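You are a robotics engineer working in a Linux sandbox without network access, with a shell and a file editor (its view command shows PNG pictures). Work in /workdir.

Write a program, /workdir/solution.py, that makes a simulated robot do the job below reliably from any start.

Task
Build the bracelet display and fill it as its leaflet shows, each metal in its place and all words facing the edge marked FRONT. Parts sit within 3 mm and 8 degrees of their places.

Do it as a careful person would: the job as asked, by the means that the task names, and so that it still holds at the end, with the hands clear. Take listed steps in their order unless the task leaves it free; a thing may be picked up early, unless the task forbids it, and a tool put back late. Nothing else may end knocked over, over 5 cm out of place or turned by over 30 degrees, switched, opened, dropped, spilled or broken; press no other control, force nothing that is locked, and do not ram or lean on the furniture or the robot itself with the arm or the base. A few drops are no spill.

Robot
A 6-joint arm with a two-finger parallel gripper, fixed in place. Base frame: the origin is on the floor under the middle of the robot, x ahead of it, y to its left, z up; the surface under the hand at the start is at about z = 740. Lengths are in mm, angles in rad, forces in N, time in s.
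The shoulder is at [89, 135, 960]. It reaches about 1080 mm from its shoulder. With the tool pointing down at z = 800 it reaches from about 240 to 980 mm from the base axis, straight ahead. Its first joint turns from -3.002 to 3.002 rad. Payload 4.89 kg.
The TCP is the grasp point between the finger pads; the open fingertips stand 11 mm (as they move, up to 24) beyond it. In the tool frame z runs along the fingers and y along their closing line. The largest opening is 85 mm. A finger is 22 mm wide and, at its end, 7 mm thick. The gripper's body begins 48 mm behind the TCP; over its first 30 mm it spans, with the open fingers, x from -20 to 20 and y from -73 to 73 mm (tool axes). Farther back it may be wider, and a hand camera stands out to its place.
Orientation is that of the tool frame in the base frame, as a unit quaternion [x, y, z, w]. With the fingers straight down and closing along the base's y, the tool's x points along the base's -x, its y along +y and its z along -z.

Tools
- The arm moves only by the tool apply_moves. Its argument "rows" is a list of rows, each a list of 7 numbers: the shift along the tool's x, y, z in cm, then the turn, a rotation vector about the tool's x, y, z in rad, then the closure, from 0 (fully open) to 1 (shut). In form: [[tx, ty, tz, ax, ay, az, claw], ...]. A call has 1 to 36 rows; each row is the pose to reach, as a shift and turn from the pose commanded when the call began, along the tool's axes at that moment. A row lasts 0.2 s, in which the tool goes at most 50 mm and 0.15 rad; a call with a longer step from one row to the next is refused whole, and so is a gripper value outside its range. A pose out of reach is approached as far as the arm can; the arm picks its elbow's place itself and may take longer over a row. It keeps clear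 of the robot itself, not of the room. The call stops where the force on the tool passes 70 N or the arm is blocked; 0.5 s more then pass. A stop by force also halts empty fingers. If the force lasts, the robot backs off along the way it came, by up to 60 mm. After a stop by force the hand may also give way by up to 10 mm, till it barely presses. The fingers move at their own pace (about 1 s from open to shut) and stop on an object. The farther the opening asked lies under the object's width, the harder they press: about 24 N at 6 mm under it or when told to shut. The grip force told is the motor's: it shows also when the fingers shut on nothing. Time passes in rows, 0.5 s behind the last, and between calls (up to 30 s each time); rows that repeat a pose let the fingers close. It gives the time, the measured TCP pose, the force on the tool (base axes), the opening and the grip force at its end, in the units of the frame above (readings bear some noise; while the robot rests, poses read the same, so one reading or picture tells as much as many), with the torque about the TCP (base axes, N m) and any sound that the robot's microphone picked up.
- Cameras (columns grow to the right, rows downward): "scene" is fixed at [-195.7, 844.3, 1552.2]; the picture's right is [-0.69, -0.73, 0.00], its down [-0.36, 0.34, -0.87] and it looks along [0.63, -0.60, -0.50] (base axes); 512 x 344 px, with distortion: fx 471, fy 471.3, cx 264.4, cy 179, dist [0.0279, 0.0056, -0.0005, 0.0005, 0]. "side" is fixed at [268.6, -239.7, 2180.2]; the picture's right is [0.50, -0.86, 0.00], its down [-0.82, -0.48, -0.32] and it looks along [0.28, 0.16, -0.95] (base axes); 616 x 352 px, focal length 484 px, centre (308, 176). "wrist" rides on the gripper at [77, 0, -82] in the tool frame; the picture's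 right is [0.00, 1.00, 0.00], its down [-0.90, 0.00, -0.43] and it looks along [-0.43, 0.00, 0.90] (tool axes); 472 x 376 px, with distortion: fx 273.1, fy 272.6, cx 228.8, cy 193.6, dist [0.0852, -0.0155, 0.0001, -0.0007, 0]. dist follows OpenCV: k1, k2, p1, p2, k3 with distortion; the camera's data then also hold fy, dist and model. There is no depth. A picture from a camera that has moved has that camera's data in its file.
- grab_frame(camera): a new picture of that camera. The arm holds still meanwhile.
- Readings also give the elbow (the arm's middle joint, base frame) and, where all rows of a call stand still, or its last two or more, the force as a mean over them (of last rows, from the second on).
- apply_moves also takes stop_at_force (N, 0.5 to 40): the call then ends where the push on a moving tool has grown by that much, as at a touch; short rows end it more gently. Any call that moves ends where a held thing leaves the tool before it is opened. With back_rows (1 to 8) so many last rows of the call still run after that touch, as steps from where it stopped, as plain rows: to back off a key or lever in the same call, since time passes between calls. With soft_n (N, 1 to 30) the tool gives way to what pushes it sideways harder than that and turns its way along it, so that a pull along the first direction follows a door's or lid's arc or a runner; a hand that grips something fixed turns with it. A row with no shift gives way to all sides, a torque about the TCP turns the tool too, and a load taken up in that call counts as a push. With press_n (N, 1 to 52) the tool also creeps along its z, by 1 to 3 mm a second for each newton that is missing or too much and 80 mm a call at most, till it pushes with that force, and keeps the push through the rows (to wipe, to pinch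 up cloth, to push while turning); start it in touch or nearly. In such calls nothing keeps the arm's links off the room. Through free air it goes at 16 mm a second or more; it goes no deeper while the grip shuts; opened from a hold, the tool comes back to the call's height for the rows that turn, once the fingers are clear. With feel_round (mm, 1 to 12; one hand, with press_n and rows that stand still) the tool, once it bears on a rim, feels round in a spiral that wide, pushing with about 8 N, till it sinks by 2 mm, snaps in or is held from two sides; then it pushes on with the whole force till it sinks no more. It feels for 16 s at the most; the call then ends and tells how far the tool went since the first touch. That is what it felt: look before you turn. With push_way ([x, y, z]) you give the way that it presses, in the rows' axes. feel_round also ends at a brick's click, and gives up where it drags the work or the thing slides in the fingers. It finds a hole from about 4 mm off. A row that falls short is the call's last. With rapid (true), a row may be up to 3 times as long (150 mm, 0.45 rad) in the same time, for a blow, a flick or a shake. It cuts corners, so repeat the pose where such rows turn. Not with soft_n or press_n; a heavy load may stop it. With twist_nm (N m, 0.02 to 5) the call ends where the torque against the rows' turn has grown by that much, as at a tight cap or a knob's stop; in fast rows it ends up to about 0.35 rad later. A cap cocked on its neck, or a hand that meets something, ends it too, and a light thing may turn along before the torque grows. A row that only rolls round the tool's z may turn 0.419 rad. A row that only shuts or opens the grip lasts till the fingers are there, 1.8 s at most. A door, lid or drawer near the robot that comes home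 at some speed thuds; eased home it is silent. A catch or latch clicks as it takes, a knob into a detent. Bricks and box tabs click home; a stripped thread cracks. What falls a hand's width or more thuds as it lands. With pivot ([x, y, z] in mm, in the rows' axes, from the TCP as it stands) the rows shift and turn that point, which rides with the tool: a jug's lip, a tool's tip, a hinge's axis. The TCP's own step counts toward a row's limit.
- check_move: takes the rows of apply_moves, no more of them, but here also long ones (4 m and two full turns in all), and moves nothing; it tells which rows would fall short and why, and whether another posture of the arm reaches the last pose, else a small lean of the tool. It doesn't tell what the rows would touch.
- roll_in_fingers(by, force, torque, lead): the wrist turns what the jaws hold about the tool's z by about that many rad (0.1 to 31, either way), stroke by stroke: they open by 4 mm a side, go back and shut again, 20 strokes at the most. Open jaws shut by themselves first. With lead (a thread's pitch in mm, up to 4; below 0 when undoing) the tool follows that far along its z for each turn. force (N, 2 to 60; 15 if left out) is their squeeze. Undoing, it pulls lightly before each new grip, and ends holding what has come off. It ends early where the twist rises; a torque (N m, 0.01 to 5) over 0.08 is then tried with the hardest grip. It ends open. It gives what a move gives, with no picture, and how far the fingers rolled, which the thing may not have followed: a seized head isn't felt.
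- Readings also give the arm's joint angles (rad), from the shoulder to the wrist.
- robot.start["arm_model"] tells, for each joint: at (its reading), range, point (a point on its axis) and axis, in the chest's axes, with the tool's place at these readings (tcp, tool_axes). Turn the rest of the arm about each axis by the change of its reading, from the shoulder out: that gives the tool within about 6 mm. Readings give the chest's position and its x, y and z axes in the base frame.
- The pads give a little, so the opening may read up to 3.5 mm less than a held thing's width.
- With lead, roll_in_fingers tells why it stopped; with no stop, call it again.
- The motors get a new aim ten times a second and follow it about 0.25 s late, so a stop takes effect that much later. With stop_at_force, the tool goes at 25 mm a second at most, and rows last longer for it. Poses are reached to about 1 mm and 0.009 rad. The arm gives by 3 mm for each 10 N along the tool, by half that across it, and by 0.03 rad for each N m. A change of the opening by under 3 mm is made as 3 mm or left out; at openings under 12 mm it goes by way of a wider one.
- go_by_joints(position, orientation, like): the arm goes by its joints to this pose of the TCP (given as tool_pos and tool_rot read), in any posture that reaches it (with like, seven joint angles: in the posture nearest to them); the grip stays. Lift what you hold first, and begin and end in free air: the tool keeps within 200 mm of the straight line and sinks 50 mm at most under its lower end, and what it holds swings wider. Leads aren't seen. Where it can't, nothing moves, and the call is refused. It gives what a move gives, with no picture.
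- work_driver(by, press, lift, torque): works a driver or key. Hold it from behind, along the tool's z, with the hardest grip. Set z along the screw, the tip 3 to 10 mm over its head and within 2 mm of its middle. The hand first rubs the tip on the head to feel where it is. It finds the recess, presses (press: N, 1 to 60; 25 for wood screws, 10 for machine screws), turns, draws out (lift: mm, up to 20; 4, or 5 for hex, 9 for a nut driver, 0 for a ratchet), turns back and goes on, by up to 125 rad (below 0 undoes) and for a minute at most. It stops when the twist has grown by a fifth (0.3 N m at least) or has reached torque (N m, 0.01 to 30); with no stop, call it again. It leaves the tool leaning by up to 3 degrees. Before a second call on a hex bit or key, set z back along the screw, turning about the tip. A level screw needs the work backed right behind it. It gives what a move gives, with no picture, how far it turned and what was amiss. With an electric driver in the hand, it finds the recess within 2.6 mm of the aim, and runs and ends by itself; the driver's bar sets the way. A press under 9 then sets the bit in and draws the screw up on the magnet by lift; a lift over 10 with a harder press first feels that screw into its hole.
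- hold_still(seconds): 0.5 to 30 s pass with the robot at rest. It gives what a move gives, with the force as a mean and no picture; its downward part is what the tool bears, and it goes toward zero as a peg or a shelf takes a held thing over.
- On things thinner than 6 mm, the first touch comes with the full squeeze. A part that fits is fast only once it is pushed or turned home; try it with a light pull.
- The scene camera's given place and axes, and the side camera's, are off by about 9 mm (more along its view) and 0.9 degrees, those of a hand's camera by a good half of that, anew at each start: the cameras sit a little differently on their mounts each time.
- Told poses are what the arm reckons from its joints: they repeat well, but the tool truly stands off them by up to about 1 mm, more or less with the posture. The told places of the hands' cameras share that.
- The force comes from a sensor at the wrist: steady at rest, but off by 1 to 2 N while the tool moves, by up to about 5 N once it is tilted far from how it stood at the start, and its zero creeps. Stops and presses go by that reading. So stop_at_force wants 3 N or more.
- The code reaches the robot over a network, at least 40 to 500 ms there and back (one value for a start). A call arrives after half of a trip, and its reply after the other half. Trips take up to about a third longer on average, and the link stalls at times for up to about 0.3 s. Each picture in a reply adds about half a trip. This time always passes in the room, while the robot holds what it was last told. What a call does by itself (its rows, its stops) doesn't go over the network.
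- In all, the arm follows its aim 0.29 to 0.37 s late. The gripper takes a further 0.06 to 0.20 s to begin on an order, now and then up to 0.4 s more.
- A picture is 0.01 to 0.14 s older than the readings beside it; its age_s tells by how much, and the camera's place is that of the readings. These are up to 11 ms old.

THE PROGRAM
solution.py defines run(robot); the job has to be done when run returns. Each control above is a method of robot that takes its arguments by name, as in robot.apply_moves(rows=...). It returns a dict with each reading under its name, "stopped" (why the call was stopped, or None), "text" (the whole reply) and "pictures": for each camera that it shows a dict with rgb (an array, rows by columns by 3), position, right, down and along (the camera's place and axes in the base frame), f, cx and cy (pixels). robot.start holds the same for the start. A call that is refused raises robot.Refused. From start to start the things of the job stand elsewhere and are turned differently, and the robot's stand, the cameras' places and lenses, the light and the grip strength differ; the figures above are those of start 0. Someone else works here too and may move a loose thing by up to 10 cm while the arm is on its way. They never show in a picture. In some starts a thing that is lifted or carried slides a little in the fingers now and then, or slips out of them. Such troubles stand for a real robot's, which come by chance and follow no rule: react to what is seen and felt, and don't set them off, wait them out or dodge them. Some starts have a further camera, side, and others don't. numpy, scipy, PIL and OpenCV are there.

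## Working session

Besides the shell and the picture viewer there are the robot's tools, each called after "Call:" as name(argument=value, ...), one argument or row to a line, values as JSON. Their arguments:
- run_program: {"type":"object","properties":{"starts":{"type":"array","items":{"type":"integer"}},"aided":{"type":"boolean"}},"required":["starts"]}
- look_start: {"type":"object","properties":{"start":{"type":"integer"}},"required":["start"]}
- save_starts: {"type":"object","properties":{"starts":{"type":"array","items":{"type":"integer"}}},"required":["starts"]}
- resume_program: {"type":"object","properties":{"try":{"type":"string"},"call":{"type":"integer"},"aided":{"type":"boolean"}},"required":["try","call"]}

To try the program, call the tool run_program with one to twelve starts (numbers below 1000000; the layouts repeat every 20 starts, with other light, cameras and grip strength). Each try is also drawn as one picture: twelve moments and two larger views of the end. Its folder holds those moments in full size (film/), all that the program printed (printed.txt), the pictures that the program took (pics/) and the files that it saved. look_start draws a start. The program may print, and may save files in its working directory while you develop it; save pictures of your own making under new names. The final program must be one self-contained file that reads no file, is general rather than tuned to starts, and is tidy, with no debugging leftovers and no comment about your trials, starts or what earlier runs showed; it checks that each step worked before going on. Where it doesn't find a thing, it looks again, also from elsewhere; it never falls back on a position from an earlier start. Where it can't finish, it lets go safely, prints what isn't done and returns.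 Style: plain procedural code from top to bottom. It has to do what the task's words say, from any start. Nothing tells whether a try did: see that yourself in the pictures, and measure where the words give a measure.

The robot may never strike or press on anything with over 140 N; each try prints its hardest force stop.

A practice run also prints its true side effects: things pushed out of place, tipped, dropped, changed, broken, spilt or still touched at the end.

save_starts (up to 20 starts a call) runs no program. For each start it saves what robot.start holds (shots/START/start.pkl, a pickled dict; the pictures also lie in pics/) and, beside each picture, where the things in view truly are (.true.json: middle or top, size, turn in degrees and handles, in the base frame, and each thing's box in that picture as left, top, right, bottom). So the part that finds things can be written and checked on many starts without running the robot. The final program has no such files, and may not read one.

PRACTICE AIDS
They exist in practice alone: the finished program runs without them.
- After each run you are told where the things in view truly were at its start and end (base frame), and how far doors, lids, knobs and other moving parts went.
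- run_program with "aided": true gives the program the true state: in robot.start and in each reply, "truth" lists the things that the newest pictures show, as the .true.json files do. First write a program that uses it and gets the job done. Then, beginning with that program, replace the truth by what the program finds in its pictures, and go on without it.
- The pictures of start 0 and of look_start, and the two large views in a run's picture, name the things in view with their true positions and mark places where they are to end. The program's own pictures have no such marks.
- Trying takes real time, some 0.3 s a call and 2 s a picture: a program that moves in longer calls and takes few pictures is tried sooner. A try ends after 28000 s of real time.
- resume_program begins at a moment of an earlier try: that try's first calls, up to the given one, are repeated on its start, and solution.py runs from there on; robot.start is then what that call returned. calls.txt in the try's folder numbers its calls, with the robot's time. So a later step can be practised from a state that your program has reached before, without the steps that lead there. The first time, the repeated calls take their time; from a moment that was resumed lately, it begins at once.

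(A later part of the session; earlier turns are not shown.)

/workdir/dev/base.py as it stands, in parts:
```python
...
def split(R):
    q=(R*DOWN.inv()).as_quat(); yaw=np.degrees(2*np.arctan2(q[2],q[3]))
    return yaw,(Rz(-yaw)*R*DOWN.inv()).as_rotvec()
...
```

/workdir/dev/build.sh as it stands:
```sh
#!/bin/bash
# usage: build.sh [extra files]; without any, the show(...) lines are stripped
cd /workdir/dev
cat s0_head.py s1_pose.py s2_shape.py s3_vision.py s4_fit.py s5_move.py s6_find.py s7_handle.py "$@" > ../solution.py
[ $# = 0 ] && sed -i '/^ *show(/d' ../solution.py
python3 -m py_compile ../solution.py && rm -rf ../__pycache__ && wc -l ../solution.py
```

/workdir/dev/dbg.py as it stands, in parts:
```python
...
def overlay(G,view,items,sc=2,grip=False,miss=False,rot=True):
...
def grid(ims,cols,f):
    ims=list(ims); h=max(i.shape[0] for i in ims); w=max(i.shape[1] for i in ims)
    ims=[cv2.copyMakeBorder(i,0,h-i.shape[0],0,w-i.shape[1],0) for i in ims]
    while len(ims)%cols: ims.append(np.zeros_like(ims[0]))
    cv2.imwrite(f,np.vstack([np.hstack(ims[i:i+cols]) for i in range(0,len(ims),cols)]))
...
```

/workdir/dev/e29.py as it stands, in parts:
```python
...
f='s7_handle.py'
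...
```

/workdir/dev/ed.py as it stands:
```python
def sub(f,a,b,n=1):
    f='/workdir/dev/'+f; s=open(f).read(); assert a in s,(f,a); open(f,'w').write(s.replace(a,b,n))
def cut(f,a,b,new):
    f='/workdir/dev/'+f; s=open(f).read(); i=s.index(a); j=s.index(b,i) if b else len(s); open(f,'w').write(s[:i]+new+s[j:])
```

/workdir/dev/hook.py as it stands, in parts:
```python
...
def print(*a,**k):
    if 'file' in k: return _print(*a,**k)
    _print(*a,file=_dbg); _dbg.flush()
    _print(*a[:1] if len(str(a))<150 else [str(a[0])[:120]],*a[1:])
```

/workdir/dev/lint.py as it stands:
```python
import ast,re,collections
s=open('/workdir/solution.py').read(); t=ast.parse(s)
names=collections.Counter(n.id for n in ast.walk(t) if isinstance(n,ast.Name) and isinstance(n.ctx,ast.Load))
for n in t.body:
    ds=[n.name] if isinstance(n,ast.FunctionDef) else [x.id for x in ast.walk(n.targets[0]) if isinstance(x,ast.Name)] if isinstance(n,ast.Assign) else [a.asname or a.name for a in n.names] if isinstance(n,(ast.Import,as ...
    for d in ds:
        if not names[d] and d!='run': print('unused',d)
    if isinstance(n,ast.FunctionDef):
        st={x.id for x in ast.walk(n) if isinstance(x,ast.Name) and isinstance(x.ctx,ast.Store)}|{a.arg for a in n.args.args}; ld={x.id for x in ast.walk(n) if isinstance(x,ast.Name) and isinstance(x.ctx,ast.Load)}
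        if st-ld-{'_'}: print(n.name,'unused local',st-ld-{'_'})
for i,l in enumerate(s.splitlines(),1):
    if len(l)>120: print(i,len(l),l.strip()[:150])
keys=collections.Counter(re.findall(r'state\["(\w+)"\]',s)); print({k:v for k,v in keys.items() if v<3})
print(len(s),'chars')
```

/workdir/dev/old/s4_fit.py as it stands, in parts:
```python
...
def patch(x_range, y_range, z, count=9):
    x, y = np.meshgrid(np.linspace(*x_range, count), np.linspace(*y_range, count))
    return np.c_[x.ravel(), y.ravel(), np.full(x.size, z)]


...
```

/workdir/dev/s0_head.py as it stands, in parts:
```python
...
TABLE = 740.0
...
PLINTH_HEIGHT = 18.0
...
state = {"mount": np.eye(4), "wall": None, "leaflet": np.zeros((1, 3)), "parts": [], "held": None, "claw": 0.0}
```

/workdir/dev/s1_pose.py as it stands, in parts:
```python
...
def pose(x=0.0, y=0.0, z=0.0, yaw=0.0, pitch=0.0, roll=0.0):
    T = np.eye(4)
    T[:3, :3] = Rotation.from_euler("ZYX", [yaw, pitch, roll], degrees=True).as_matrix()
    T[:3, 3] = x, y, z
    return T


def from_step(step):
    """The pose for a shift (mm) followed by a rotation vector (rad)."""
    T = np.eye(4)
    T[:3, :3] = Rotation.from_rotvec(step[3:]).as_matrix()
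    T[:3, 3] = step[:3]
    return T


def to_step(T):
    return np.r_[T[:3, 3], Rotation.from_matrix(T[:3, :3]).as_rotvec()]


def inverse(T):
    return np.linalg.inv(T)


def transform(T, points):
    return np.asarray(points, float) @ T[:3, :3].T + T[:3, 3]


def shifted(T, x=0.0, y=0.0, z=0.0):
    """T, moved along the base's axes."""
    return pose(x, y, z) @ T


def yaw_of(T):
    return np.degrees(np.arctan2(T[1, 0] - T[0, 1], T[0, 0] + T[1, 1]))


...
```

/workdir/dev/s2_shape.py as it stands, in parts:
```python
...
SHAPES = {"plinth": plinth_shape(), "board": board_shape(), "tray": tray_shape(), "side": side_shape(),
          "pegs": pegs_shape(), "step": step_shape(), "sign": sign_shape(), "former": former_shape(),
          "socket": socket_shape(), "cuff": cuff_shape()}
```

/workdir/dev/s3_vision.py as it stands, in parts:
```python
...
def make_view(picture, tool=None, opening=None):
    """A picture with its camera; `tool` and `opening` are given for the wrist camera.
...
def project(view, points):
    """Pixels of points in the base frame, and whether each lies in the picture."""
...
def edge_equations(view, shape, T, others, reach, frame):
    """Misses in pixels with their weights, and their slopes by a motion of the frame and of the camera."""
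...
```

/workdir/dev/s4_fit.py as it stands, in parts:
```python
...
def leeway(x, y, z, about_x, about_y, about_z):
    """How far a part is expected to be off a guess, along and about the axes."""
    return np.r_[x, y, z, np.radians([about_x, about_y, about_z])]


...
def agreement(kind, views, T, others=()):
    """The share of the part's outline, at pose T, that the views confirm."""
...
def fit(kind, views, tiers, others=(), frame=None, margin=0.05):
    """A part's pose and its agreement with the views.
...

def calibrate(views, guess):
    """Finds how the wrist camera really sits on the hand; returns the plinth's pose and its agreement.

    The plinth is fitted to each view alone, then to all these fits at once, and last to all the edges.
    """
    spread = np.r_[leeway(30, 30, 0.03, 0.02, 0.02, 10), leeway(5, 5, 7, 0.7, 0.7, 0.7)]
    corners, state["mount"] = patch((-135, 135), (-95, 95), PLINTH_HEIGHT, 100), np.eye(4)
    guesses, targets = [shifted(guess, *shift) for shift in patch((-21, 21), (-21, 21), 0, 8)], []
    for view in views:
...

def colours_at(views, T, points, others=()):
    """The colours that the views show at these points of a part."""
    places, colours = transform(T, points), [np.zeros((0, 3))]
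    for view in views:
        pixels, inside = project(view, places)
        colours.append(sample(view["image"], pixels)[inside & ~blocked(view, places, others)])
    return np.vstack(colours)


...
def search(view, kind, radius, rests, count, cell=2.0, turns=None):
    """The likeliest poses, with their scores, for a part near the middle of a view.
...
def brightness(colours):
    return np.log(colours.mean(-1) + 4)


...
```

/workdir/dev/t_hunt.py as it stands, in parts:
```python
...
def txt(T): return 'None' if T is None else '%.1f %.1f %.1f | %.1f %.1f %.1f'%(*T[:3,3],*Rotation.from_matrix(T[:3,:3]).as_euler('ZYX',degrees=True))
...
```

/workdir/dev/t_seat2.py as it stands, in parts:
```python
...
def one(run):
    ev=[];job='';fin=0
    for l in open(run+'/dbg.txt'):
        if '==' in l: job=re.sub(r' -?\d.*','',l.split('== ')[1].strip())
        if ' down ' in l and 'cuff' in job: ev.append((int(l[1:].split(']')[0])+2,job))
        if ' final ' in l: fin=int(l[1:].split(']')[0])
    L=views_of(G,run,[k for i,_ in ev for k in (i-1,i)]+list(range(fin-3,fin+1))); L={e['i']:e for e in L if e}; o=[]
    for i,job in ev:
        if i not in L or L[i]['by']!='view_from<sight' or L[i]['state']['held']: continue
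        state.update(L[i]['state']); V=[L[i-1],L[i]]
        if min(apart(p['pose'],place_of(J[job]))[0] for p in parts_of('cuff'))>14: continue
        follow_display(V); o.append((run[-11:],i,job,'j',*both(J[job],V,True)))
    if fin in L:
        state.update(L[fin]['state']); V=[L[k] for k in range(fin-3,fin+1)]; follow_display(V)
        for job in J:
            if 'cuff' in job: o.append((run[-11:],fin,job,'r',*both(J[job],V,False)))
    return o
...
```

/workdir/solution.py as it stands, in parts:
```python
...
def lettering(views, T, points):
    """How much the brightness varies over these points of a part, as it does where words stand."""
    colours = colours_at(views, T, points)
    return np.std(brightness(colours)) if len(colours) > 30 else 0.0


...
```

View /workdir/runs/040_start86/film.png

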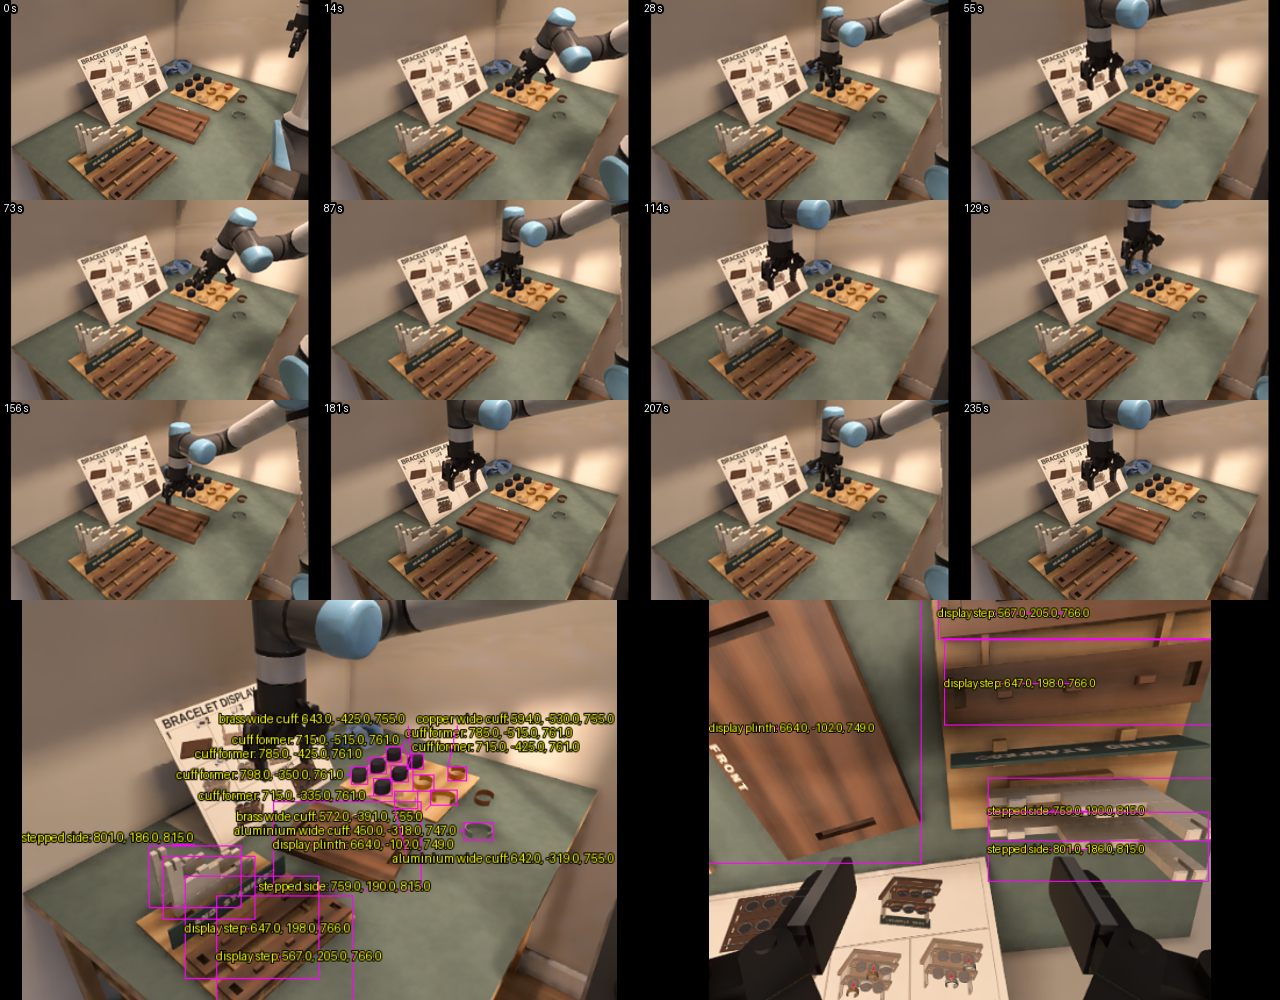

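```bash
cd /workdir/dev; grep -n "^def " s6_find.py | sed -n 22,60p | tr '\n' ';'; echo; sed -n '/^def find_plinth/,/^def follow_display/p' s6_find.py; cat s3_vision.py; sed -n 1,23p dbg.py; cat ../runs/040_start86/pics/004_wrist.json | tr -d ' \n'
```

```text
242:def discover(kind, views):;256:def way_up_merit(part, views, T):;272:def tell_way_up(part, views):;283:def in_sight(part, views):;290:def follow_tray(views):;302:def take_stock(views, kinds):;319:def find_plinth(robot):;342:def find_surroundings(robot):;358:def look_in_front(robot):;363:def survey(robot, shift):;373:def views_near(robot, place, kind, spread):;379:def views_from_behind(robot):;386:def read_words(robot, part):;398:def look_round(robot, part):;404:def narrowed(view, part):;421:def fallen_guesses(part, views, radius):;440:def fallen_poses(part, views, radius, guesses=()):;458:def hunt(robot, part):;492:def follow_display(views, guesses=()):;509:def find_display(robot):;
def find_plinth(robot):
    """Finds the plinth and its FRONT, and calibrates the wrist camera on it; tells whether that worked."""
    for _ in range(4):
        scene = make_view(robot.grab_frame(camera="scene")["pictures"]["scene"])
        score, T = search(scene, "plinth", 700, [pose()], 1, 4.0)[0]
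        view = views_round(robot, T[:3, 3], [(0, 0, 0, 370, 0)])[0] if score > 0.45 else look(robot)
        _, T = search(view, "plinth", 400, [pose()], 1, 3.0)[0]
        views = [view, *views_round(robot, T[:3, 3], [
            (0, -60, 0, 300, 25), (0, -170, 0, 330, 0), (0, -50, -110, 230, 0),
            (-40, 0, 0, 190, 0), (0, 50, 90, 230, 0), (0, 170, 0, 330, 0)])]
        T, score = calibrate(views, T)
        if score > 0.62:
            front = patch((-22, 22), (-90, -80), PLINTH_HEIGHT, 1.5)
            add_part("plinth", max(T, T @ pose(yaw=180), key=lambda turned: lettering(views, turned, front)), views)
            state["parts"][0]["placed"], state["table"] = True, pose(*T[:3, 3], bearing(T[:, 3]))
            state["plinth_red"] = np.median(colours_at(views, T, patch((-90, 90), (-70, 70), PLINTH_HEIGHT, 20))[:, 0])
            ground = colours_at(views, state["table"], patch((-220, -150), (-120, 120), 0, 10))
            state["table_tint"] = np.median(tint_of(ground), axis=0)
            show(f"plinth {score:.2f}", state["parts"][0]["pose"])
            return True
    return False


def find_surroundings(robot):
    """Finds the wall at the table's right edge and the leaflet behind the plinth, to keep off them."""
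    centre, views = state["table"][:3, 3], []
    for spots in ([(20, 0, 0, 400, 10), (-20, -280, -10, 440, 0)], [(0, -300, -60, 400, 0), (60, 80, 0, 400, 0)]):
        views += views_round(robot, centre, spots)
        wall_rise, wall = border(views[1:], state["table"] @ pose(y=-570), bareness, 400, 80, 180)
        card_rise, card = border(views, state["table"] @ pose(220, yaw=-90), brightness, 410, 130, 110)
        if wall_rise > 0.3 and card_rise > 0.8:
            break
    if wall_rise > 0.3:
        state["wall"], state["table"] = wall, pose(*centre, yaw_of(wall))
    if card_rise > 0.8:
        state["leaflet"] = transform(card @ pose(roll=59), patch((-220, 220), (0, 330), 0, 12))
    show(f"wall {wall_rise:.2f} leaflet {card_rise:.2f}", wall)


def look_in_front(robot):
    """Looks at the table between the display and the robot, where parts can be put down."""
    state["front_views"] = views_round(robot, transform(state["table"], [-220, 0, 0]), [(0, 0, 0, 380, 0)])


def survey(robot, shift):
    """Takes stock of the parts to the left and right of the plinth, from viewpoints moved by `shift`."""
    centre = transform(state["table"], [*shift, 0])
    views = views_round(robot, centre, [(x, y, 0, 260, 0) for x, y in (
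        (130, -210), (130, -370), (-10, -370), (-150, -370), (-150, -210), (-10, -210))])
    take_stock(views, ("board", "former", "cuff"))
    views = views_round(robot, centre, [(-90, 290, 0, 350, 0), (-30, 350, 30, 300, 15), (80, 300, -30, 300, 0)])
    take_stock(views, ("side", "step", "sign"))


def views_near(robot, place, kind, spread):
    distance = 250 if kind in ("former", "cuff") else 340
    return views_round(robot, place, [(-spread, -spread, 0, distance, 0), (-spread, spread, 0, distance, 10),
                                      (spread, spread / 2, 0, distance, 0), (spread, -spread, 0, distance, 0)])


def views_from_behind(robot):
    """Views of the back of the plinth that reach under the upper step."""
    plinth = display()[0]["pose"]
    return [view_from(robot, viewpoint(transform(plinth, [x, 40, 25]), yaw_of(plinth) - 90, 240, lean))
            for x, lean in ((50, 10), (50, 35), (-50, 35), (-50, 10))]


def read_words(robot, part):
    """Looks at the words on a cuff or the sign, if they run about level, to tell which way up it is."""
    upright = min(part["pose"], part["pose"] @ FLIPS[part["kind"]], key=tilt_of)
    spots = ((-14, 50, 32), (0, 62, 32), (14, 50, 32)) if part["kind"] == "cuff" else ((0, 30, 130), (180, 30, 130))
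    if tilt_of(upright) < 35:
        grip(robot, 85)
        views = [view_from(robot, raised(levelled(upright) @ pose(yaw=turn) @ pose(0, -away, height, 90), 12))
                 for turn, away, height in spots]
        refit(part, views)
        tell_way_up(part, views)


def look_round(robot, part):
    """Takes stock of the parts near one that wasn't as expected."""
    views = views_near(robot, part["pose"][:3, 3], part["kind"], 60)
    take_stock(views, ("board", "former", "cuff") if part["kind"] in ("former", "cuff") else ("side", "step", "sign"))


def narrowed(view, part):
    """The view with an interest only in edges that border on a part's colour and belong to no known part.

    The table's colour is left out, but for the sign, which is much like it.
    """
    interest = np.ones(view["image"].shape[:2], np.uint8)
    if "colour" in part:
        bare = bareness(view["image"]) * (part["kind"] != "sign")
        similar = likeness(view["image"], part["colour"]) * (1 - bare) > 0.3
        interest = cv2.dilate(cv2.morphologyEx(np.uint8(similar), cv2.MORPH_OPEN, np.ones((2, 2))), np.ones((9, 9)))
    for other in state["parts"]:
        _, pixels, normals, _ = visible_edges(view, SHAPES[other["kind"]], other["pose"], hiding(other))
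        along = 2.5 * normals[:, ::-1] * [1, -1]
        cv2.polylines(interest, np.int32(np.rint(np.stack([pixels - along, pixels + along], 1))), False, 0, 2)
    return {**view, "interest": np.float32(interest)}


def fallen_guesses(part, views, radius):
    """Poses at which the views suggest a fallen part: the two likeliest of each view for each height and lean."""
    kind, start = part["kind"], part["last_held"]
    top = max(start[2, 3] - TABLE + 15, 30)
    leans = [pose(pitch=pitch, roll=roll) @ pose(*-middle_of(kind, pose())) for pitch, roll in sorted(set(LEANS[kind]))]
    rests = [shifted(T, z=height - transform(T, SHAPES[kind]["points"])[:, 2].min())
             for T in leans for height in LEVELS if height < (30 if kind == "side" else top)]
    guesses = [shifted(start, z=-drop) for drop in np.arange(0, top, 8)]
    for view in views:
        taken = Counter()
        for score, T in search(view, kind, radius, rests, 8, 3.0, range(0, *FALLEN_TURNS[kind])):
            rest = tuple(T[2].round(2))
            if score > 0.28 and taken[rest] < 2 and is_steady(kind, T, 7) and has_space(kind, T, 9):
                taken[rest] += 1
                if np.abs((np.array(guesses) - T) * [40, 40, 40, 1]).max((1, 2)).min() > 7:
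                    guesses.append(T)
    return guesses


def fallen_poses(part, views, radius, guesses=()):
    """The likely poses of a fallen part in these views with their merits, the best first."""
    kind, narrow, rated = part["kind"], [narrowed(view, part) for view in views], []

    def rate(guess):
        T, score = fit(kind, narrow, [([guess], LOOSE)], hiding())
        if score > 0.15 and looks_right(kind, views, T):
            doubt = np.hypot(*(T - part["last_held"])[:2, 3]) / 3000 + 0.25 * (not is_steady(kind, T, 4))
            rated.append((T, np.mean([weakest_agreement(kind, seen, T, hiding()) for seen in (views, narrow)]) - doubt))
            rated.sort(key=lambda pair: -pair[1])
    for guess in [*guesses, *fallen_guesses(part, narrow, radius)]:
        rate(guess)
    for count in (3, 2, 1):
        for guess in [near for T, _ in rated[:count] for near in nudged(kind, T)]:
            rate(guess)
    return rated


def hunt(robot, part):
    """Looks for a part that has fallen, and at what it may have hit: near by, behind the display, and farther off.

    The two likeliest finds of each round are checked in new views from round them.
    """
    kind, place, state["parts"] = part["kind"], part["last_held"][:3, 3] - [0, 0, 25], all_but(part)
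    move(robot, within_reach(shifted(state["hand"], z=80)))
    grip(robot, 85)
    best, enough, checked = 0.2, CONFIRMED[kind] + 0.08, []
    for turn, spread in enumerate((60, None, 120, 190), 1):
        views = views_near(robot, place, kind, spread) if spread else views_from_behind(robot)
        follow_display(views)
        for other in all_but(*display(), *parts_of("board"), *parts_of("tray")):
            if in_sight(other, views):
                refit(other, views)
        for guess, merit in fallen_poses(part, views, 240):
            middle = middle_of(kind, guess)
            is_new = all(np.linalg.norm(middle - other) > 40 for other in checked)
            if is_new and best < enough and merit > 0.15 and len(checked) < 2 * turn:
                checked.append(middle)
                show(f"hunt wide {merit:.2f}", guess)
                near = views_near(robot, middle, kind, 50) + ([] if spread else views)
                T, merit = next(iter(fallen_poses(part, near, 130, [guess])), (None, 0))
                show(f"hunt {merit:.2f}", T)
                if merit > best:
                    best = merit
                    part.update(pose=T, fallen=False, failed=[], tints=np.median(part["tints"], axis=0)[None])
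                    tell_way_up(part, near)
        if best >= enough:
            break
    if not part["fallen"]:
        state["parts"].append(part)


def follow_display(views, guesses=()):

# ---------------------------------------------------------------- pictures

def make_view(picture, tool=None, opening=None):
    """A picture with its camera; `tool` and `opening` are given for the wrist camera.

    Edges count only where the view's "interest" is 1.
    """
    told = np.eye(4)
    axes = np.array([picture["right"], picture["down"], picture["along"]], float).T
    told[:3, :3] = Rotation.from_matrix(axes).as_matrix()
    told[:3, 3] = picture["position"]
    light = 400 * (np.asarray(picture["rgb"], np.float32) / 255) ** 2.2
    return {"image": cv2.GaussianBlur(light, (0, 0), 0.6), "told": told, "tool": tool, "opening": opening, "held": [],
            "interest": np.ones(light.shape[:2], np.float32),
            "focal": np.array([picture["f"], picture.get("fy", picture["f"])], float),
            "centre": np.array([picture["cx"], picture["cy"]], float) - 0.5,
            "dist": np.array(picture.get("dist", np.zeros(5)), float)}


def camera_of(view):
    return view["told"] if view["tool"] is None else view["told"] @ state["mount"]


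def project(view, points):
    """Pixels of points in the base frame, and whether each lies in the picture."""
    local = transform(inverse(camera_of(view)), points)
    depth = np.maximum(local[..., 2], 1.0)
    x, y = local[..., 0] / depth, local[..., 1] / depth
    k1, k2, p1, p2, k3 = view["dist"]
    r2 = np.minimum(x * x + y * y, 2.0)
    radial = 1 + r2 * (k1 + r2 * (k2 + r2 * k3))
    bent = np.stack([x * radial + 2 * p1 * x * y + p2 * (r2 + 2 * x * x),
                     y * radial + p1 * (r2 + 2 * y * y) + 2 * p2 * x * y], -1)
    pixels = bent * view["focal"] + view["centre"]
    height, width = view["image"].shape[:2]
    inside = (local[..., 2] > 20) & (pixels > 3).all(-1) & (pixels < [width - 4, height - 4]).all(-1)
    return pixels, inside


def sample(image, pixels):
    """The image's values at an array of pixels."""
    flat = pixels.reshape(-1, 2).astype(np.float32)
    padded = np.resize(flat, (len(flat) // 1024 + 1, 1024, 2))
    values = cv2.remap(image, padded, None, cv2.INTER_LINEAR, borderMode=cv2.BORDER_REPLICATE)
    return values.reshape(-1, *image.shape[2:])[:len(flat)].reshape(pixels.shape[:-1] + image.shape[2:])


def fingertip(opening):
    """How far the fingertips stand beyond the TCP at this opening."""
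    return np.sqrt(57.15 ** 2 - (opening / 2 - 5.5) ** 2) - 32.6


def gripper_boxes(opening):
    """Boxes that hold the fingers and their linkage, in the tool frame."""
    inner, tip = opening / 2, fingertip(opening)
    finger = np.array([[[-11.5, inner - 0.5, tip - 40], [11.5, inner + 7.5, tip]],
                       [[-8.0, inner, tip - 40], [8.0, inner + 15.0, tip - 6.0]],
                       [[-10.0, inner, tip - 45], [10.0, inner + 22.0, tip - 24.0]],
                       [[-19.0, inner, tip - 62], [19.0, inner + 31.0, tip - 38.0]],
                       [[-20.0, 0.0, -80.0], [20.0, 73.0, -48.0]]])
    other = finger.copy()
    other[:, :, 1] = -finger[:, ::-1, 1]
    return np.concatenate([finger, other])


def hidden(eye, points, T, boxes, shrink):
    """Which points lie behind, or in, the boxes at pose T as seen from the eye."""
    back = inverse(T)
    eye = transform(back, eye)
    rays = (transform(back, points) - eye).T[:, None].copy() + 1e-9
    low, high = (boxes[:, 0] + shrink - eye).T[..., None] / rays, (boxes[:, 1] - shrink - eye).T[..., None] / rays
    enter, leave = np.minimum(low, high).max(0), np.maximum(low, high).min(0)
    return ((enter < leave) & (enter < 1) & (leave > 0)).any(0)


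def blocked(view, points, others):
    """Which points the gripper or the other parts, as (shape, pose) pairs, hide in this view."""
    eye, result = camera_of(view)[:3, 3], np.zeros(len(points), bool)
    if view["tool"] is not None:
        result |= hidden(eye, points, view["tool"], gripper_boxes(view["opening"] + 2.5), -0.8)
    for shape, T in [*others, *view["held"]]:
        if len(shape["boxes"]):
            result |= hidden(eye, points, T, shape["boxes"], 0.3)
    return result


def visible_edges(view, shape, T, others=()):
    """The shape's edge points in sight: their rows, pixels, normals in the picture and weights."""
    rows = shape["edges"]
    points = transform(T, rows[:, :3])
    pixels, inside = project(view, points)
    to_eye = transform(inverse(T), camera_of(view)[:3, 3]) - rows[:, :3]
    facing = np.c_[(rows[:, 6:9] * to_eye).sum(1) > 0, (rows[:, 9:12] * to_eye).sum(1) > 0]
    keep = np.flatnonzero(inside & facing.any(1))
    keep = keep[~blocked(view, points[keep], [(shape, T), *others])]
    rows, pixels, facing = rows[keep], pixels[keep], facing[keep]
    along = project(view, transform(T, rows[:, :3] + rows[:, 3:6]))[0] - pixels
    scale = np.linalg.norm(along, axis=1) + 1e-9
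    normals = np.c_[-along[:, 1], along[:, 0]] / scale[:, None]
    weights = np.clip(scale * np.linalg.norm(to_eye[keep], axis=1) / view["focal"][0] * 1.5, 0, 1)
    weights = np.where(facing.all(1), shape["crease"] * weights, weights)
    for face in (0, 1):
        far = project(view, transform(T, rows[:, :3] + rows[:, 12 + 3 * face:15 + 3 * face]))[0]
        narrow = facing[:, face] & (np.abs(((far - pixels) * normals).sum(1)) < 3)
        weights = np.where(narrow, 0.3 * weights, weights)
    return rows, pixels, normals, weights


def contrast_across(image, pixels, normals, offsets):
    """How strongly the colour changes along each normal, at these offsets from each pixel."""
    places = pixels[..., None, :] + normals[..., None, :] * offsets[:, None]
    across = normals[..., None, :]
    along = across[..., ::-1] * [1, -1]
    ahead = sample(image, places + 0.8 * across + 0.7 * along) + sample(image, places + 0.8 * across - 0.7 * along)
    behind = sample(image, places - 0.8 * across + 0.7 * along) + sample(image, places - 0.8 * across - 0.7 * along)
    return np.linalg.norm(ahead - behind, axis=-1) / 2, (ahead + behind).mean(-1) / 4


def nearest_edges(view, pixels, normals, reach):
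    """For each pixel the way along its normal to the likeliest edge, and that edge's clearness."""
    offsets = np.arange(-reach - 0.5, reach + 0.6, 0.5)
    change, level = contrast_across(view["image"], pixels, normals, offsets)
    left, middle, right = change[:, :-2], change[:, 1:-1], change[:, 2:]
    strength = middle / (level[:, 1:-1] + 4)
    clearness = strength ** 2 / (strength ** 2 + 0.2 ** 2) * ((middle >= left) & (middle > right))
    best = (clearness * strength ** 0.3 * np.exp(-(offsets[1:-1] / reach) ** 2 * 1.5)).argmax(1)
    at = np.arange(len(pixels)), best
    bend = np.minimum(left[at] - 2 * middle[at] + right[at], -1e-6)
    return offsets[1:-1][best] + np.clip(0.25 * (left[at] - right[at]) / bend, -0.5, 0.5), clearness[at]


def edge_equations(view, shape, T, others, reach, frame):
    """Misses in pixels with their weights, and their slopes by a motion of the frame and of the camera."""
    rows, pixels, normals, weights = visible_edges(view, shape, T, others)
    if not len(rows):
        return np.zeros(0), np.zeros(0), np.zeros(0), np.zeros((0, 6)), np.zeros((0, 6))
    miss, clearness = nearest_edges(view, pixels, normals, reach)
    to_camera, points = inverse(camera_of(view)) @ frame, transform(inverse(frame) @ T, rows[:, :3])
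    local = transform(to_camera, points)
    slope = np.c_[normals, -(normals * local[:, :2]).sum(1) / local[:, 2]] * view["focal"][0] / local[:, 2:]
    in_frame = slope @ to_camera[:3, :3]
    interest = sample(view["interest"], pixels + miss[:, None] * normals)
    trust = interest * clearness / (1 + (miss / max(0.35 * reach, 0.6)) ** 2) ** 2
    return miss, weights, trust, np.c_[in_frame, np.cross(points, in_frame)], -np.c_[slope, np.cross(local, slope)]

import pickle,sys,json,glob,os
import numpy as np,cv2
np.set_printoptions(precision=2,suppress=True,linewidth=170)
def overlay(G,view,items,sc=2,grip=False,miss=False,rot=True):
    im=cv2.resize(view['rgb'][:,:,::-1].copy(),None,fx=sc,fy=sc,interpolation=cv2.INTER_CUBIC)
    for i,(sh,T) in enumerate(items):
        rows,px,n,w=G['visible_edges'](view,sh,T,[x for j,x in enumerate(items) if j!=i])
        for p,ww in zip(px,w): cv2.circle(im,tuple(int(v) for v in np.round(((p+.5)*sc-.5)*8)),6,(0,255,0) if ww>.5 else (255,255,0),-1,cv2.LINE_AA,3)
    if grip:
        for b in G['gripper_boxes'](view['opening']):
            c=np.array([[b[i,0],b[j,1],b[k,2]] for i in (0,1) for j in (0,1) for k in (0,1)])
            p=G['project'](view,G['transform'](view['tool'],c))[0]
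            cv2.polylines(im,[cv2.convexHull(np.int32((p+.5)*sc))],True,(0,0,255),1)
    return im[::-1,::-1].copy() if rot else im
def grid(ims,cols,f):
    ims=list(ims); h=max(i.shape[0] for i in ims); w=max(i.shape[1] for i in ims)
    ims=[cv2.copyMakeBorder(i,0,h-i.shape[0],0,w-i.shape[1],0) for i in ims]
    while len(ims)%cols: ims.append(np.zeros_like(ims[0]))
    cv2.imwrite(f,np.vstack([np.hstack(ims[i:i+cols]) for i in range(0,len(ims),cols)]))
def source(*names):
    G={}
    for n in names: exec(compile(open(f'/workdir/dev/{n}.py').read(),n,'exec'),G)
    return G
{"position":[560.4,-63.6,1116.8],"right":[0.1095,0.994,0.0014],"down":[0.8972,-0.0993,0.4303],"along":[0.428,-0.0458,-0.9027],"f":273.1,"cx":228.8,"cy":193.6,"fy":272.6,"dist":[0.0852,-0.0155,0.0001,-0.0007,0],"model":"radial","age_s":0.032}
```

```bash
cd /workdir/dev; cat > t_pl2.py <<'E'
from t_hunt import *
from PIL import Image
C=np.eye(4); C[:3,:3]=Rotation.from_matrix(np.array([[0,1,0],[-.902,0,-.431],[-.431,0,.902]]).T).as_matrix(); C[:3,3]=[77,0,-82]
def load(f,opening=85):
    p=json.load(open(f[:-4]+'.json')); p['rgb']=np.array(Image.open(f).convert('RGB'))
    v=make_view(p,np.eye(4),opening) if 'wrist' in f else make_view(p); v['rgb']=p['rgb']
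    if 'wrist' in f: v['tool']=v['told']@inverse(C)
    return v
def wrists(run): return sorted(glob.glob(run+'/pics/*_wrist.png'),key=lambda f:int(os.path.basename(f).split('_')[0]))[1:]
if __name__=='__main__':
  for run in sum((sorted(glob.glob('/workdir/runs/'+a)) for a in sys.argv[2:]),[]):
    F=wrists(run)
    for k in range(int(sys.argv[1])):
        V=[load(f) for f in F[7*k:7*k+7]]; state['mount']=np.eye(4)
        s0,T=search(V[0],'plinth',400,[pose()],1,3.0)[0]; T,s=calibrate(V,T)
        print(run[-11:],k,'search %.2f cal %.2f'%(s0,s),txt(T),'per view',np.array([agreement('plinth',[v],T) for v in V]),'mount',to_step(state['mount'])*[1,1,1,57.3,57.3,57.3],flush=True)
        if k==0 and run[-2:] in('86','92'): grid([overlay(G,v,[(SHAPES['plinth'],T)],1) for v in V[:6]],3,f'../pics/p{run[-2:]}.png')
E
python3 t_pl2.py 2 040_start86 040_start92; python3 t_pl2.py 1 '040_start8[1-57-9]' | cut -c1-40
```

```text
040_start86 0 search 0.44 cal 0.60 662.6 -101.6 740.0 | 8.2 -0.0 0.0 per view [0.61 0.55 0.45 0.75 0.5  0.53 0.79] mount [  2.47   2.93 -11.45   0.08  -0.45   0.35]
040_start86 1 search 0.45 cal 0.73 662.7 -101.1 740.0 | 8.4 -0.0 0.0 per view [0.72 0.65 0.76 0.75 0.65 0.82 0.79] mount [  0.92   1.4  -12.51  -0.12  -0.13   0.24]
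040_start92 0 search 0.49 cal 0.25 521.6 421.4 740.0 | 144.4 -0.0 -0.0 per view [0.37 0.3  0.11 0.12 0.06 0.31 0.36] mount [13.33 12.34 -8.13  2.21 -0.89  0.6 ]
040_start92 1 search 0.49 cal 0.32 523.2 419.1 740.0 | 144.0 -0.0 -0.0 per view [0.38 0.42 0.11 0.51 0.1  0.02 0.59] mount [ 10.46   5.82 -10.12   0.65  -0.72   0.79]
040_start81 0 search 0.71 cal 0.75 477.4
040_start82 0 search 0.68 cal 0.75 679.9
040_start83 0 search 0.61 cal 0.75 538.8
040_start84 0 search 0.63 cal 0.72 422.8
040_start85 0 search 0.47 cal 0.76 482.4
040_start87 0 search 0.73 cal 0.74 441.6
040_start88 0 search 0.68 cal 0.75 488.0
040_start89 0 search 0.62 cal 0.74 522.8
```

View /workdir/pics/p92.png

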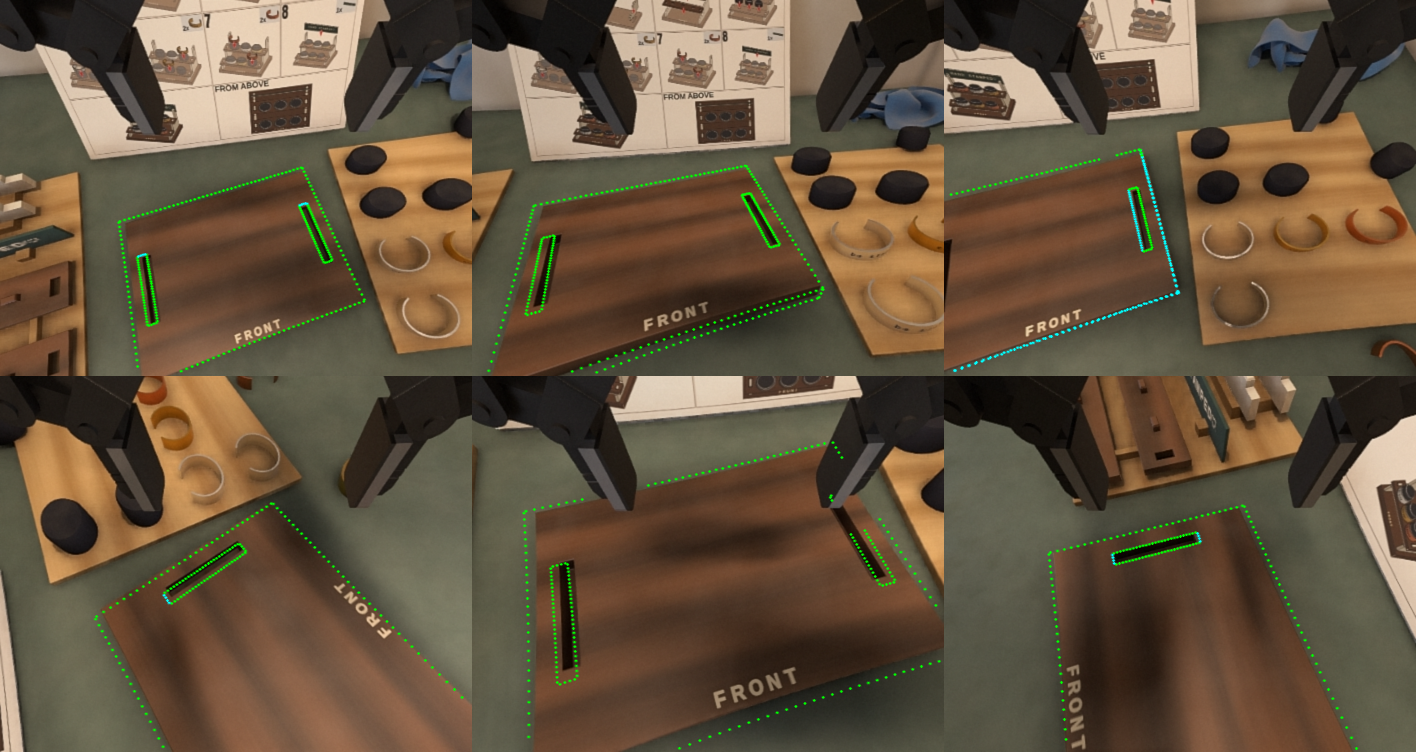

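```bash
cd /workdir/dev; cat > e30.py <<'E'
from ed import *
cut('s4_fit.py','def calibrate(','def colours_at(','''def plinth_in_view(view, guess):
    """The plinth's pose as one view alone suggests it, and its agreement with that view."""
    spread = leeway(15, 15, 15, 1, 1, 3)
    guesses = [shifted(guess, *shift) for z in (0, -14, 14) for shift in patch((-24, 24), (-24, 24), z, 9)]
    T, _ = fit("plinth", [view], [(guesses, spread)])
    guesses = [shifted(T, *shift) for shift in product((0, -5, 5), repeat=3)]
    return fit("plinth", [view], [(guesses, spread)])


def calibrate(views, guess):
    """Corrects how the wrist camera is taken to sit on the hand; returns the plinth's pose and its agreement.

    The plinth is fitted to each view alone, then to all these fits at once, and last to all the edges.
    """
    spread = np.r_[leeway(30, 30, 0.03, 0.02, 0.02, 10), leeway(5, 5, 10, 0.7, 0.7, 0.7)]
    corners = patch((-135, 135), (-95, 95), PLINTH_HEIGHT, 100)
    fits = [plinth_in_view(view, guess) for view in views]
    targets = [(view, score, *project(view, transform(T, corners))) for view, (T, score) in zip(views, fits)]

    def misses(step):
        state["mount"], points = from_step(step[6:]), transform(guess @ from_step(step[:6]), corners)
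        in_views = [2 * score ** 2 * (project(view, points)[0] - pixels)[inside]
                    for view, score, pixels, inside in targets]
        return np.r_[np.vstack(in_views).ravel(), step / spread]

    step = least_squares(misses, np.zeros(12), x_scale=spread, loss="soft_l1").x
    T, state["mount"], prior = guess @ from_step(step[:6]), from_step(step[6:]), np.diag(0.3 / spread ** 2)
    for reach in (4, 3, 3, 2, 2, 2):
        matrix, vector = prior.copy(), prior @ np.r_[to_step(inverse(T) @ guess), -to_step(state["mount"])]
        for view in views:
            miss, weights, trust, by_part, by_camera = edge_equations(view, SHAPES["plinth"], T, (), reach, T)
            slopes = np.c_[by_part, by_camera]
            matrix += slopes.T @ (slopes * (weights * trust)[:, None])
            vector += slopes.T @ (weights * trust * miss)
        step = np.linalg.solve(matrix, vector)
        T, state["mount"] = T @ from_step(step[:6]), state["mount"] @ from_step(step[6:])
    return T, agreement("plinth", views, T)


''')
E
python3 e30.py; cat > t_pl3.py <<'E'
from t_pl2 import *
for run in sum((sorted(glob.glob('/workdir/runs/'+a)) for a in sys.argv[2:]),[]):
    F=wrists(run)
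    for k in range(int(sys.argv[1])):
        V=[load(f) for f in F[7*k:7*k+7]]; state['mount']=np.eye(4); t=time.time()
        s0,T=search(V[0],'plinth',400,[pose()],1,3.0)[0]
        for r in range(3):
            T,s=calibrate(V,T)
            print(run[-2:],k,r,'cal %.2f'%s,txt(T)[:26],'min view %.2f'%min(agreement('plinth',[v],T) for v in V),to_step(state['mount'])*[1,1,1,57.3,57.3,57.3],'%.0fs'%(time.time()-t),flush=True)
E
ls ../runs/040_start86/pics/*wrist.png | wc -l; python3 t_pl3.py 3 040_start86 040_start92
```

```text
29
86 0 0 cal 0.76 662.8 -101.1 740.0 | 8.4 0 min view 0.73 [  0.83   1.28 -12.62  -0.14  -0.1    0.21] 18s
86 0 1 cal 0.76 662.8 -101.1 740.0 | 8.4 0 min view 0.72 [  0.84   1.32 -12.6   -0.13  -0.1    0.21] 36s
86 0 2 cal 0.77 662.8 -101.1 740.0 | 8.4 0 min view 0.72 [  0.85   1.36 -12.58  -0.12  -0.1    0.21] 52s
86 1 0 cal 0.76 662.7 -101.1 740.0 | 8.4 0 min view 0.72 [  0.63   0.74 -12.73  -0.22  -0.09   0.23] 18s
86 1 1 cal 0.76 662.7 -101.1 740.0 | 8.4 0 min view 0.72 [  0.64   0.75 -12.73  -0.22  -0.09   0.23] 35s
86 1 2 cal 0.76 662.7 -101.1 740.0 | 8.4 0 min view 0.72 [  0.64   0.76 -12.74  -0.22  -0.09   0.23] 53s
86 2 0 cal 0.75 662.8 -100.9 740.0 | 8.4 0 min view 0.71 [  0.63   1.12 -12.61  -0.17  -0.07   0.24] 18s
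86 2 1 cal 0.75 662.8 -100.9 740.0 | 8.4 0 min view 0.71 [  0.63   1.12 -12.6   -0.17  -0.07   0.24] 36s
86 2 2 cal 0.75 662.8 -100.9 740.0 | 8.4 0 min view 0.71 [  0.63   1.13 -12.58  -0.17  -0.06   0.24] 53s
92 0 0 cal 0.79 521.8 419.8 740.0 | 144.4  min view 0.74 [  4.37   0.72 -19.19   0.04   0.63   0.69] 17s
92 0 1 cal 0.79 521.8 419.8 740.0 | 144.4  min view 0.74 [  4.37   0.73 -19.18   0.04   0.63   0.69] 35s
92 0 2 cal 0.79 521.8 419.8 740.0 | 144.4  min view 0.74 [  4.38   0.73 -19.18   0.04   0.63   0.69] 61s
92 1 0 cal 0.77 522.0 419.8 740.0 | 144.4  min view 0.74 [  4.28   0.63 -18.94   0.01   0.64   0.69] 25s
92 1 1 cal 0.77 522.0 419.8 740.0 | 144.4  min view 0.74 [  4.29   0.63 -18.93   0.01   0.64   0.69] 52s
92 1 2 cal 0.77 522.0 419.8 740.0 | 144.4  min view 0.73 [  4.29   0.62 -18.92   0.01   0.64   0.69] 83s
92 2 0 cal 0.78 521.9 419.9 740.0 | 144.4  min view 0.73 [  4.22   0.7  -19.     0.01   0.67   0.64] 29s
92 2 1 cal 0.78 521.9 419.9 740.0 | 144.4  min view 0.73 [  4.22   0.7  -19.     0.01   0.67   0.64] 56s
92 2 2 cal 0.78 521.9 419.9 740.0 | 144.4  min view 0.73 [  4.22   0.7  -18.99   0.02   0.67   0.64] 83s
```

```bash
cd /workdir/dev; cat > e31.py <<'E'
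from ed import *
f='s6_find.py'
sub(f,'''    for _ in range(4):
        scene = make_view(''','''    for _ in range(4):
        state["mount"] = np.eye(4)
        scene = make_view(''')
sub(f,'''search(view, "plinth", 400, [pose()], 1, 3.0)[0]
        views = [view,''','''search(view, "plinth", 400, [pose(z=z) for z in range(-24, 25, 12)], 1, 3.0)[0]
        views = [view,''')
sub(f,'''        T, score = calibrate(views, T)
''','''        T, _ = calibrate(views, pose(*T[:2, 3], TABLE, yaw_of(T)))
        T, score = calibrate(views, T)
''')
E
python3 e31.py
cat > t_pl4.py <<'E'
from t_pl2 import *
rng=np.random.default_rng(int(sys.argv[1])); runs=sorted(glob.glob('/workdir/runs/03[5679]*/state.pkl')); U=np.array([1,1,1,57.3,57.3,57.3])
M=np.array([to_step(pickle.load(open(r,'rb'))['mount'])*U for r in runs]); print(len(M),'sd',M.std(0),'min',M.min(0),'max',M.max(0))
for r in rng.permutation(runs)[:11]:
    st=pickle.load(open(r,'rb')); run=os.path.dirname(r); V=[load(f) for f in wrists(run)[:7]]
    m=rng.normal(0,[7,7,1,.9,.9,.9]); m[2]=rng.choice([-1,1])*rng.uniform(18,34); E=from_step(m/U)
    for v in V: v['told']=v['told']@st['mount']@inverse(E)
    state['mount']=np.eye(4); s0,T=search(V[0],'plinth',400,[pose(z=z) for z in range(-24,25,12)],1,3.0)[0]
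    T,s1=calibrate(V,pose(*T[:2,3],TABLE,yaw_of(T))); T,s=calibrate(V,T)
    print(run[-2:],m.round(1),'%.2f %.2f %.2f'%(s0,s1,s),'err',(to_step(state['mount'])*U-m).round(1),flush=True)
E
export OMP_NUM_THREADS=1; (timeout 570 python3 t_pl4.py 1 > o1.txt 2>&1 &) ; timeout 570 python3 t_pl4.py 2 > o2.txt 2>&1; cat o1.txt; tail -n +2 o2.txt
```

```text
34 sd [3.15 2.63 5.04 0.35 0.26 0.35] min [ -5.38  -5.36 -14.76  -0.55  -0.8   -0.86] max [6.14 5.91 6.47 0.73 0.52 0.57]
76 [ 9.1  7.  33.5 -1.7 -0.2 -0.4] 0.57 0.55 0.76 err [-0.  0.  0.  0.  0. -0.]
90 [ -0.9  14.8 -18.6  -0.3   1.8   0.6] 0.65 0.76 0.76 err [ 0. -0.  0. -0. -0. -0.]
41 [ -3.6 -11.5  31.4   0.1  -1.1  -0.6] 0.56 0.74 0.74 err [-0. -0.  0. -0.  0. -0.]
66 [ -0.7   0.7 -30.6  -0.5   0.5   0.8] 0.60 0.74 0.74 err [ 0.  0.  0.  0. -0. -0.]
40 [-5.7  5.1 25.6  0.8 -1.   0.8] 0.64 0.73 0.73 err [ 0.1 -0.8 -0.4 -0.1 -0.  -0. ]
56 [-2.2  0.4 21.4 -0.9 -1.   0.2] 0.54 0.76 0.76 err [ 0. -0. -0. -0. -0. -0.]
42 [ 1.6  5.3 27.4  0.2  1.1 -0.3] 0.66 0.72 0.72 err [ 0. -0.  0. -0. -0.  0.]
47 [  1.8   6.3 -21.9  -1.3  -0.1  -0.4] 0.69 0.75 0.75 err [ 0.  0. -0.  0.  0.  0.]
77 [  1.4 -11.4 -23.1   0.8   0.6  -0.6] 0.68 0.75 0.75 err [-0. -0. -0. -0.  0.  0.]
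60 [  3.3   6.1 -19.7  -0.1  -0.2   1. ] 0.61 0.75 0.75 err [-0.  0.  0.  0.  0.  0.]
73 [-7.1  5.5 32.2 -1.5 -1.6 -1.4] 0.61 0.56 0.78 err [-0. -0. -0.  0.  0. -0.]
42 [  7.5   5.1 -31.8   0.3  -0.2   0.8] 0.60 0.72 0.72 err [ 0. -0.  0. -0. -0.  0.]
74 [-3.   1.7 26.4 -0.7 -1.  -0.5] 0.69 0.78 0.78 err [-0. -0.  0.  0.  0. -0.]
77 [  9.3 -13.1 -31.4   0.9  -1.3   0.1] 0.62 0.53 0.75 err [-0.  0. -0.  0.  0.  0.]
61 [ 0.6  7.  20.9  0.2 -0.3 -0.7] 0.66 0.75 0.75 err [ 0. -0.  0. -0. -0.  0.]
41 [ -1.3  -0.7 -27.9  -1.   -1.4  -2.2] 0.67 0.74 0.74 err [-0. -0.  0.  0.  0. -0.]
66 [ 0.5 10.6 21.6 -0.7  0.4 -0.1] 0.63 0.74 0.74 err [ 0.  0.  0.  0. -0. -0.]
50 [12.4  2.5 18.2 -0.2 -0.6  0.8] 0.66 0.75 0.75 err [-0.  0.  0.  0.  0. -0.]
56 [ -5.3  -0.9 -18.8   0.2   1.   -0.8] 0.59 0.76 0.76 err [ 0. -0. -0. -0. -0. -0.]
60 [  1.1  -5.9 -25.    0.   -0.4  -0.6] 0.58 0.75 0.75 err [-0.  0.  0.  0.  0.  0.]
```

```bash
cd /workdir/dev; cat > t_pl5.py <<'E'
from t_pl2 import *
import re
R=[]
for r in sorted(glob.glob('/workdir/runs/03[5679]*/state.pkl')):
    run=os.path.dirname(r); st=pickle.load(open(r,'rb')); state.update(st); T=st['parts'][0]['pose']; V=[load(f) for f in wrists(run)[:7]]
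    f=search(load(run+'/pics/001_scene.png'),'plinth',700,[pose()],6,4.0); ok=[s for s,X in f if np.hypot(*(X-T)[:2,3])<90]; no=[s for s,X in f if np.hypot(*(X-T)[:2,3])>=90]
    front=patch((-22,22),(-90,-80),PLINTH_HEIGHT,1.5); w=re.search(r'wall (\S+) leaflet (\S+)',open(run+'/dbg.txt').read())
    R.append([max(ok+[0]),max(no+[0]),lettering(V,T,front),lettering(V,T@pose(yaw=180),front),float(w[1]),float(w[2])])
print('scene true, scene other, FRONT, back, wall, leaflet'); print(np.percentile(R,[0,10,50,90,100],axis=0))
E
python3 t_pl5.py; ./build.sh; python3 lint.py; awk 'length>120' ../solution.py | wc -l; mkdir -p old/final3; cp s[0-7]_*.py ../solution.py old/final3/; md5sum ../solution.py
```

```text
scene true, scene other, FRONT, back, wall, leaflet
[[0.5  0.39 0.62 0.12 0.47 1.4 ]
 [0.58 0.4  0.71 0.14 0.52 1.47]
 [0.64 0.42 0.79 0.22 0.67 1.57]
 [0.7  0.46 0.92 0.3  0.78 1.72]
 [0.74 0.49 0.98 0.67 0.89 1.84]]
1997 ../solution.py
{'claw': 2, 'tool_in_camera': 2, 'plinth_red': 2, 'front_views': 2}
96711 chars
0
dc8fc195043ceb3c459bc66661438334  ../solution.py
```

```bash
cd /workdir/dev; grep -n "lettering(" s*.py; cat > t_pl6.py <<'E'
from t_pl2 import *
R=[]; front=patch((-22,22),(-90,-80),PLINTH_HEIGHT,1.5)
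def new(V,T): return np.abs(np.diff(brightness(colours_at(V,T,front)))).mean()
for r in sorted(glob.glob('/workdir/runs/03[5679]*/state.pkl')):
    run=os.path.dirname(r); st=pickle.load(open(r,'rb')); state.update(st); T=st['parts'][0]['pose']; V=[load(f) for f in wrists(run)[:7]]; B=T@pose(yaw=180)
    a=[lettering(V,T,front),lettering(V,B,front),new(V,T),new(V,B)]; R.append(a+[a[0]/a[1],a[2]/a[3]])
    if R[-1][4]<2.2: print(run[-11:],np.array(R[-1]))
print(np.percentile(R,[0,10,50,90,100],axis=0))
E
python3 t_pl6.py
```

```text
s6_find.py:60:def lettering(views, T, points):
s6_find.py:334:            add_part("plinth", max(T, T @ pose(yaw=180), key=lambda turned: lettering(views, turned, front)), views)
036_start42 [ 0.64  0.67  0.37  0.03  0.95 11.62]
036_start43 [ 0.77  0.4   0.44  0.04  1.91 10.54]
037_start66 [ 0.73  0.34  0.39  0.03  2.15 14.79]
[[ 0.62  0.12  0.33  0.01  0.95 10.54]
 [ 0.71  0.14  0.35  0.01  2.52 12.54]
 [ 0.79  0.22  0.41  0.02  3.89 21.37]
 [ 0.92  0.3   0.48  0.03  5.66 28.72]
 [ 0.98  0.67  0.49  0.04  6.84 33.95]]
```

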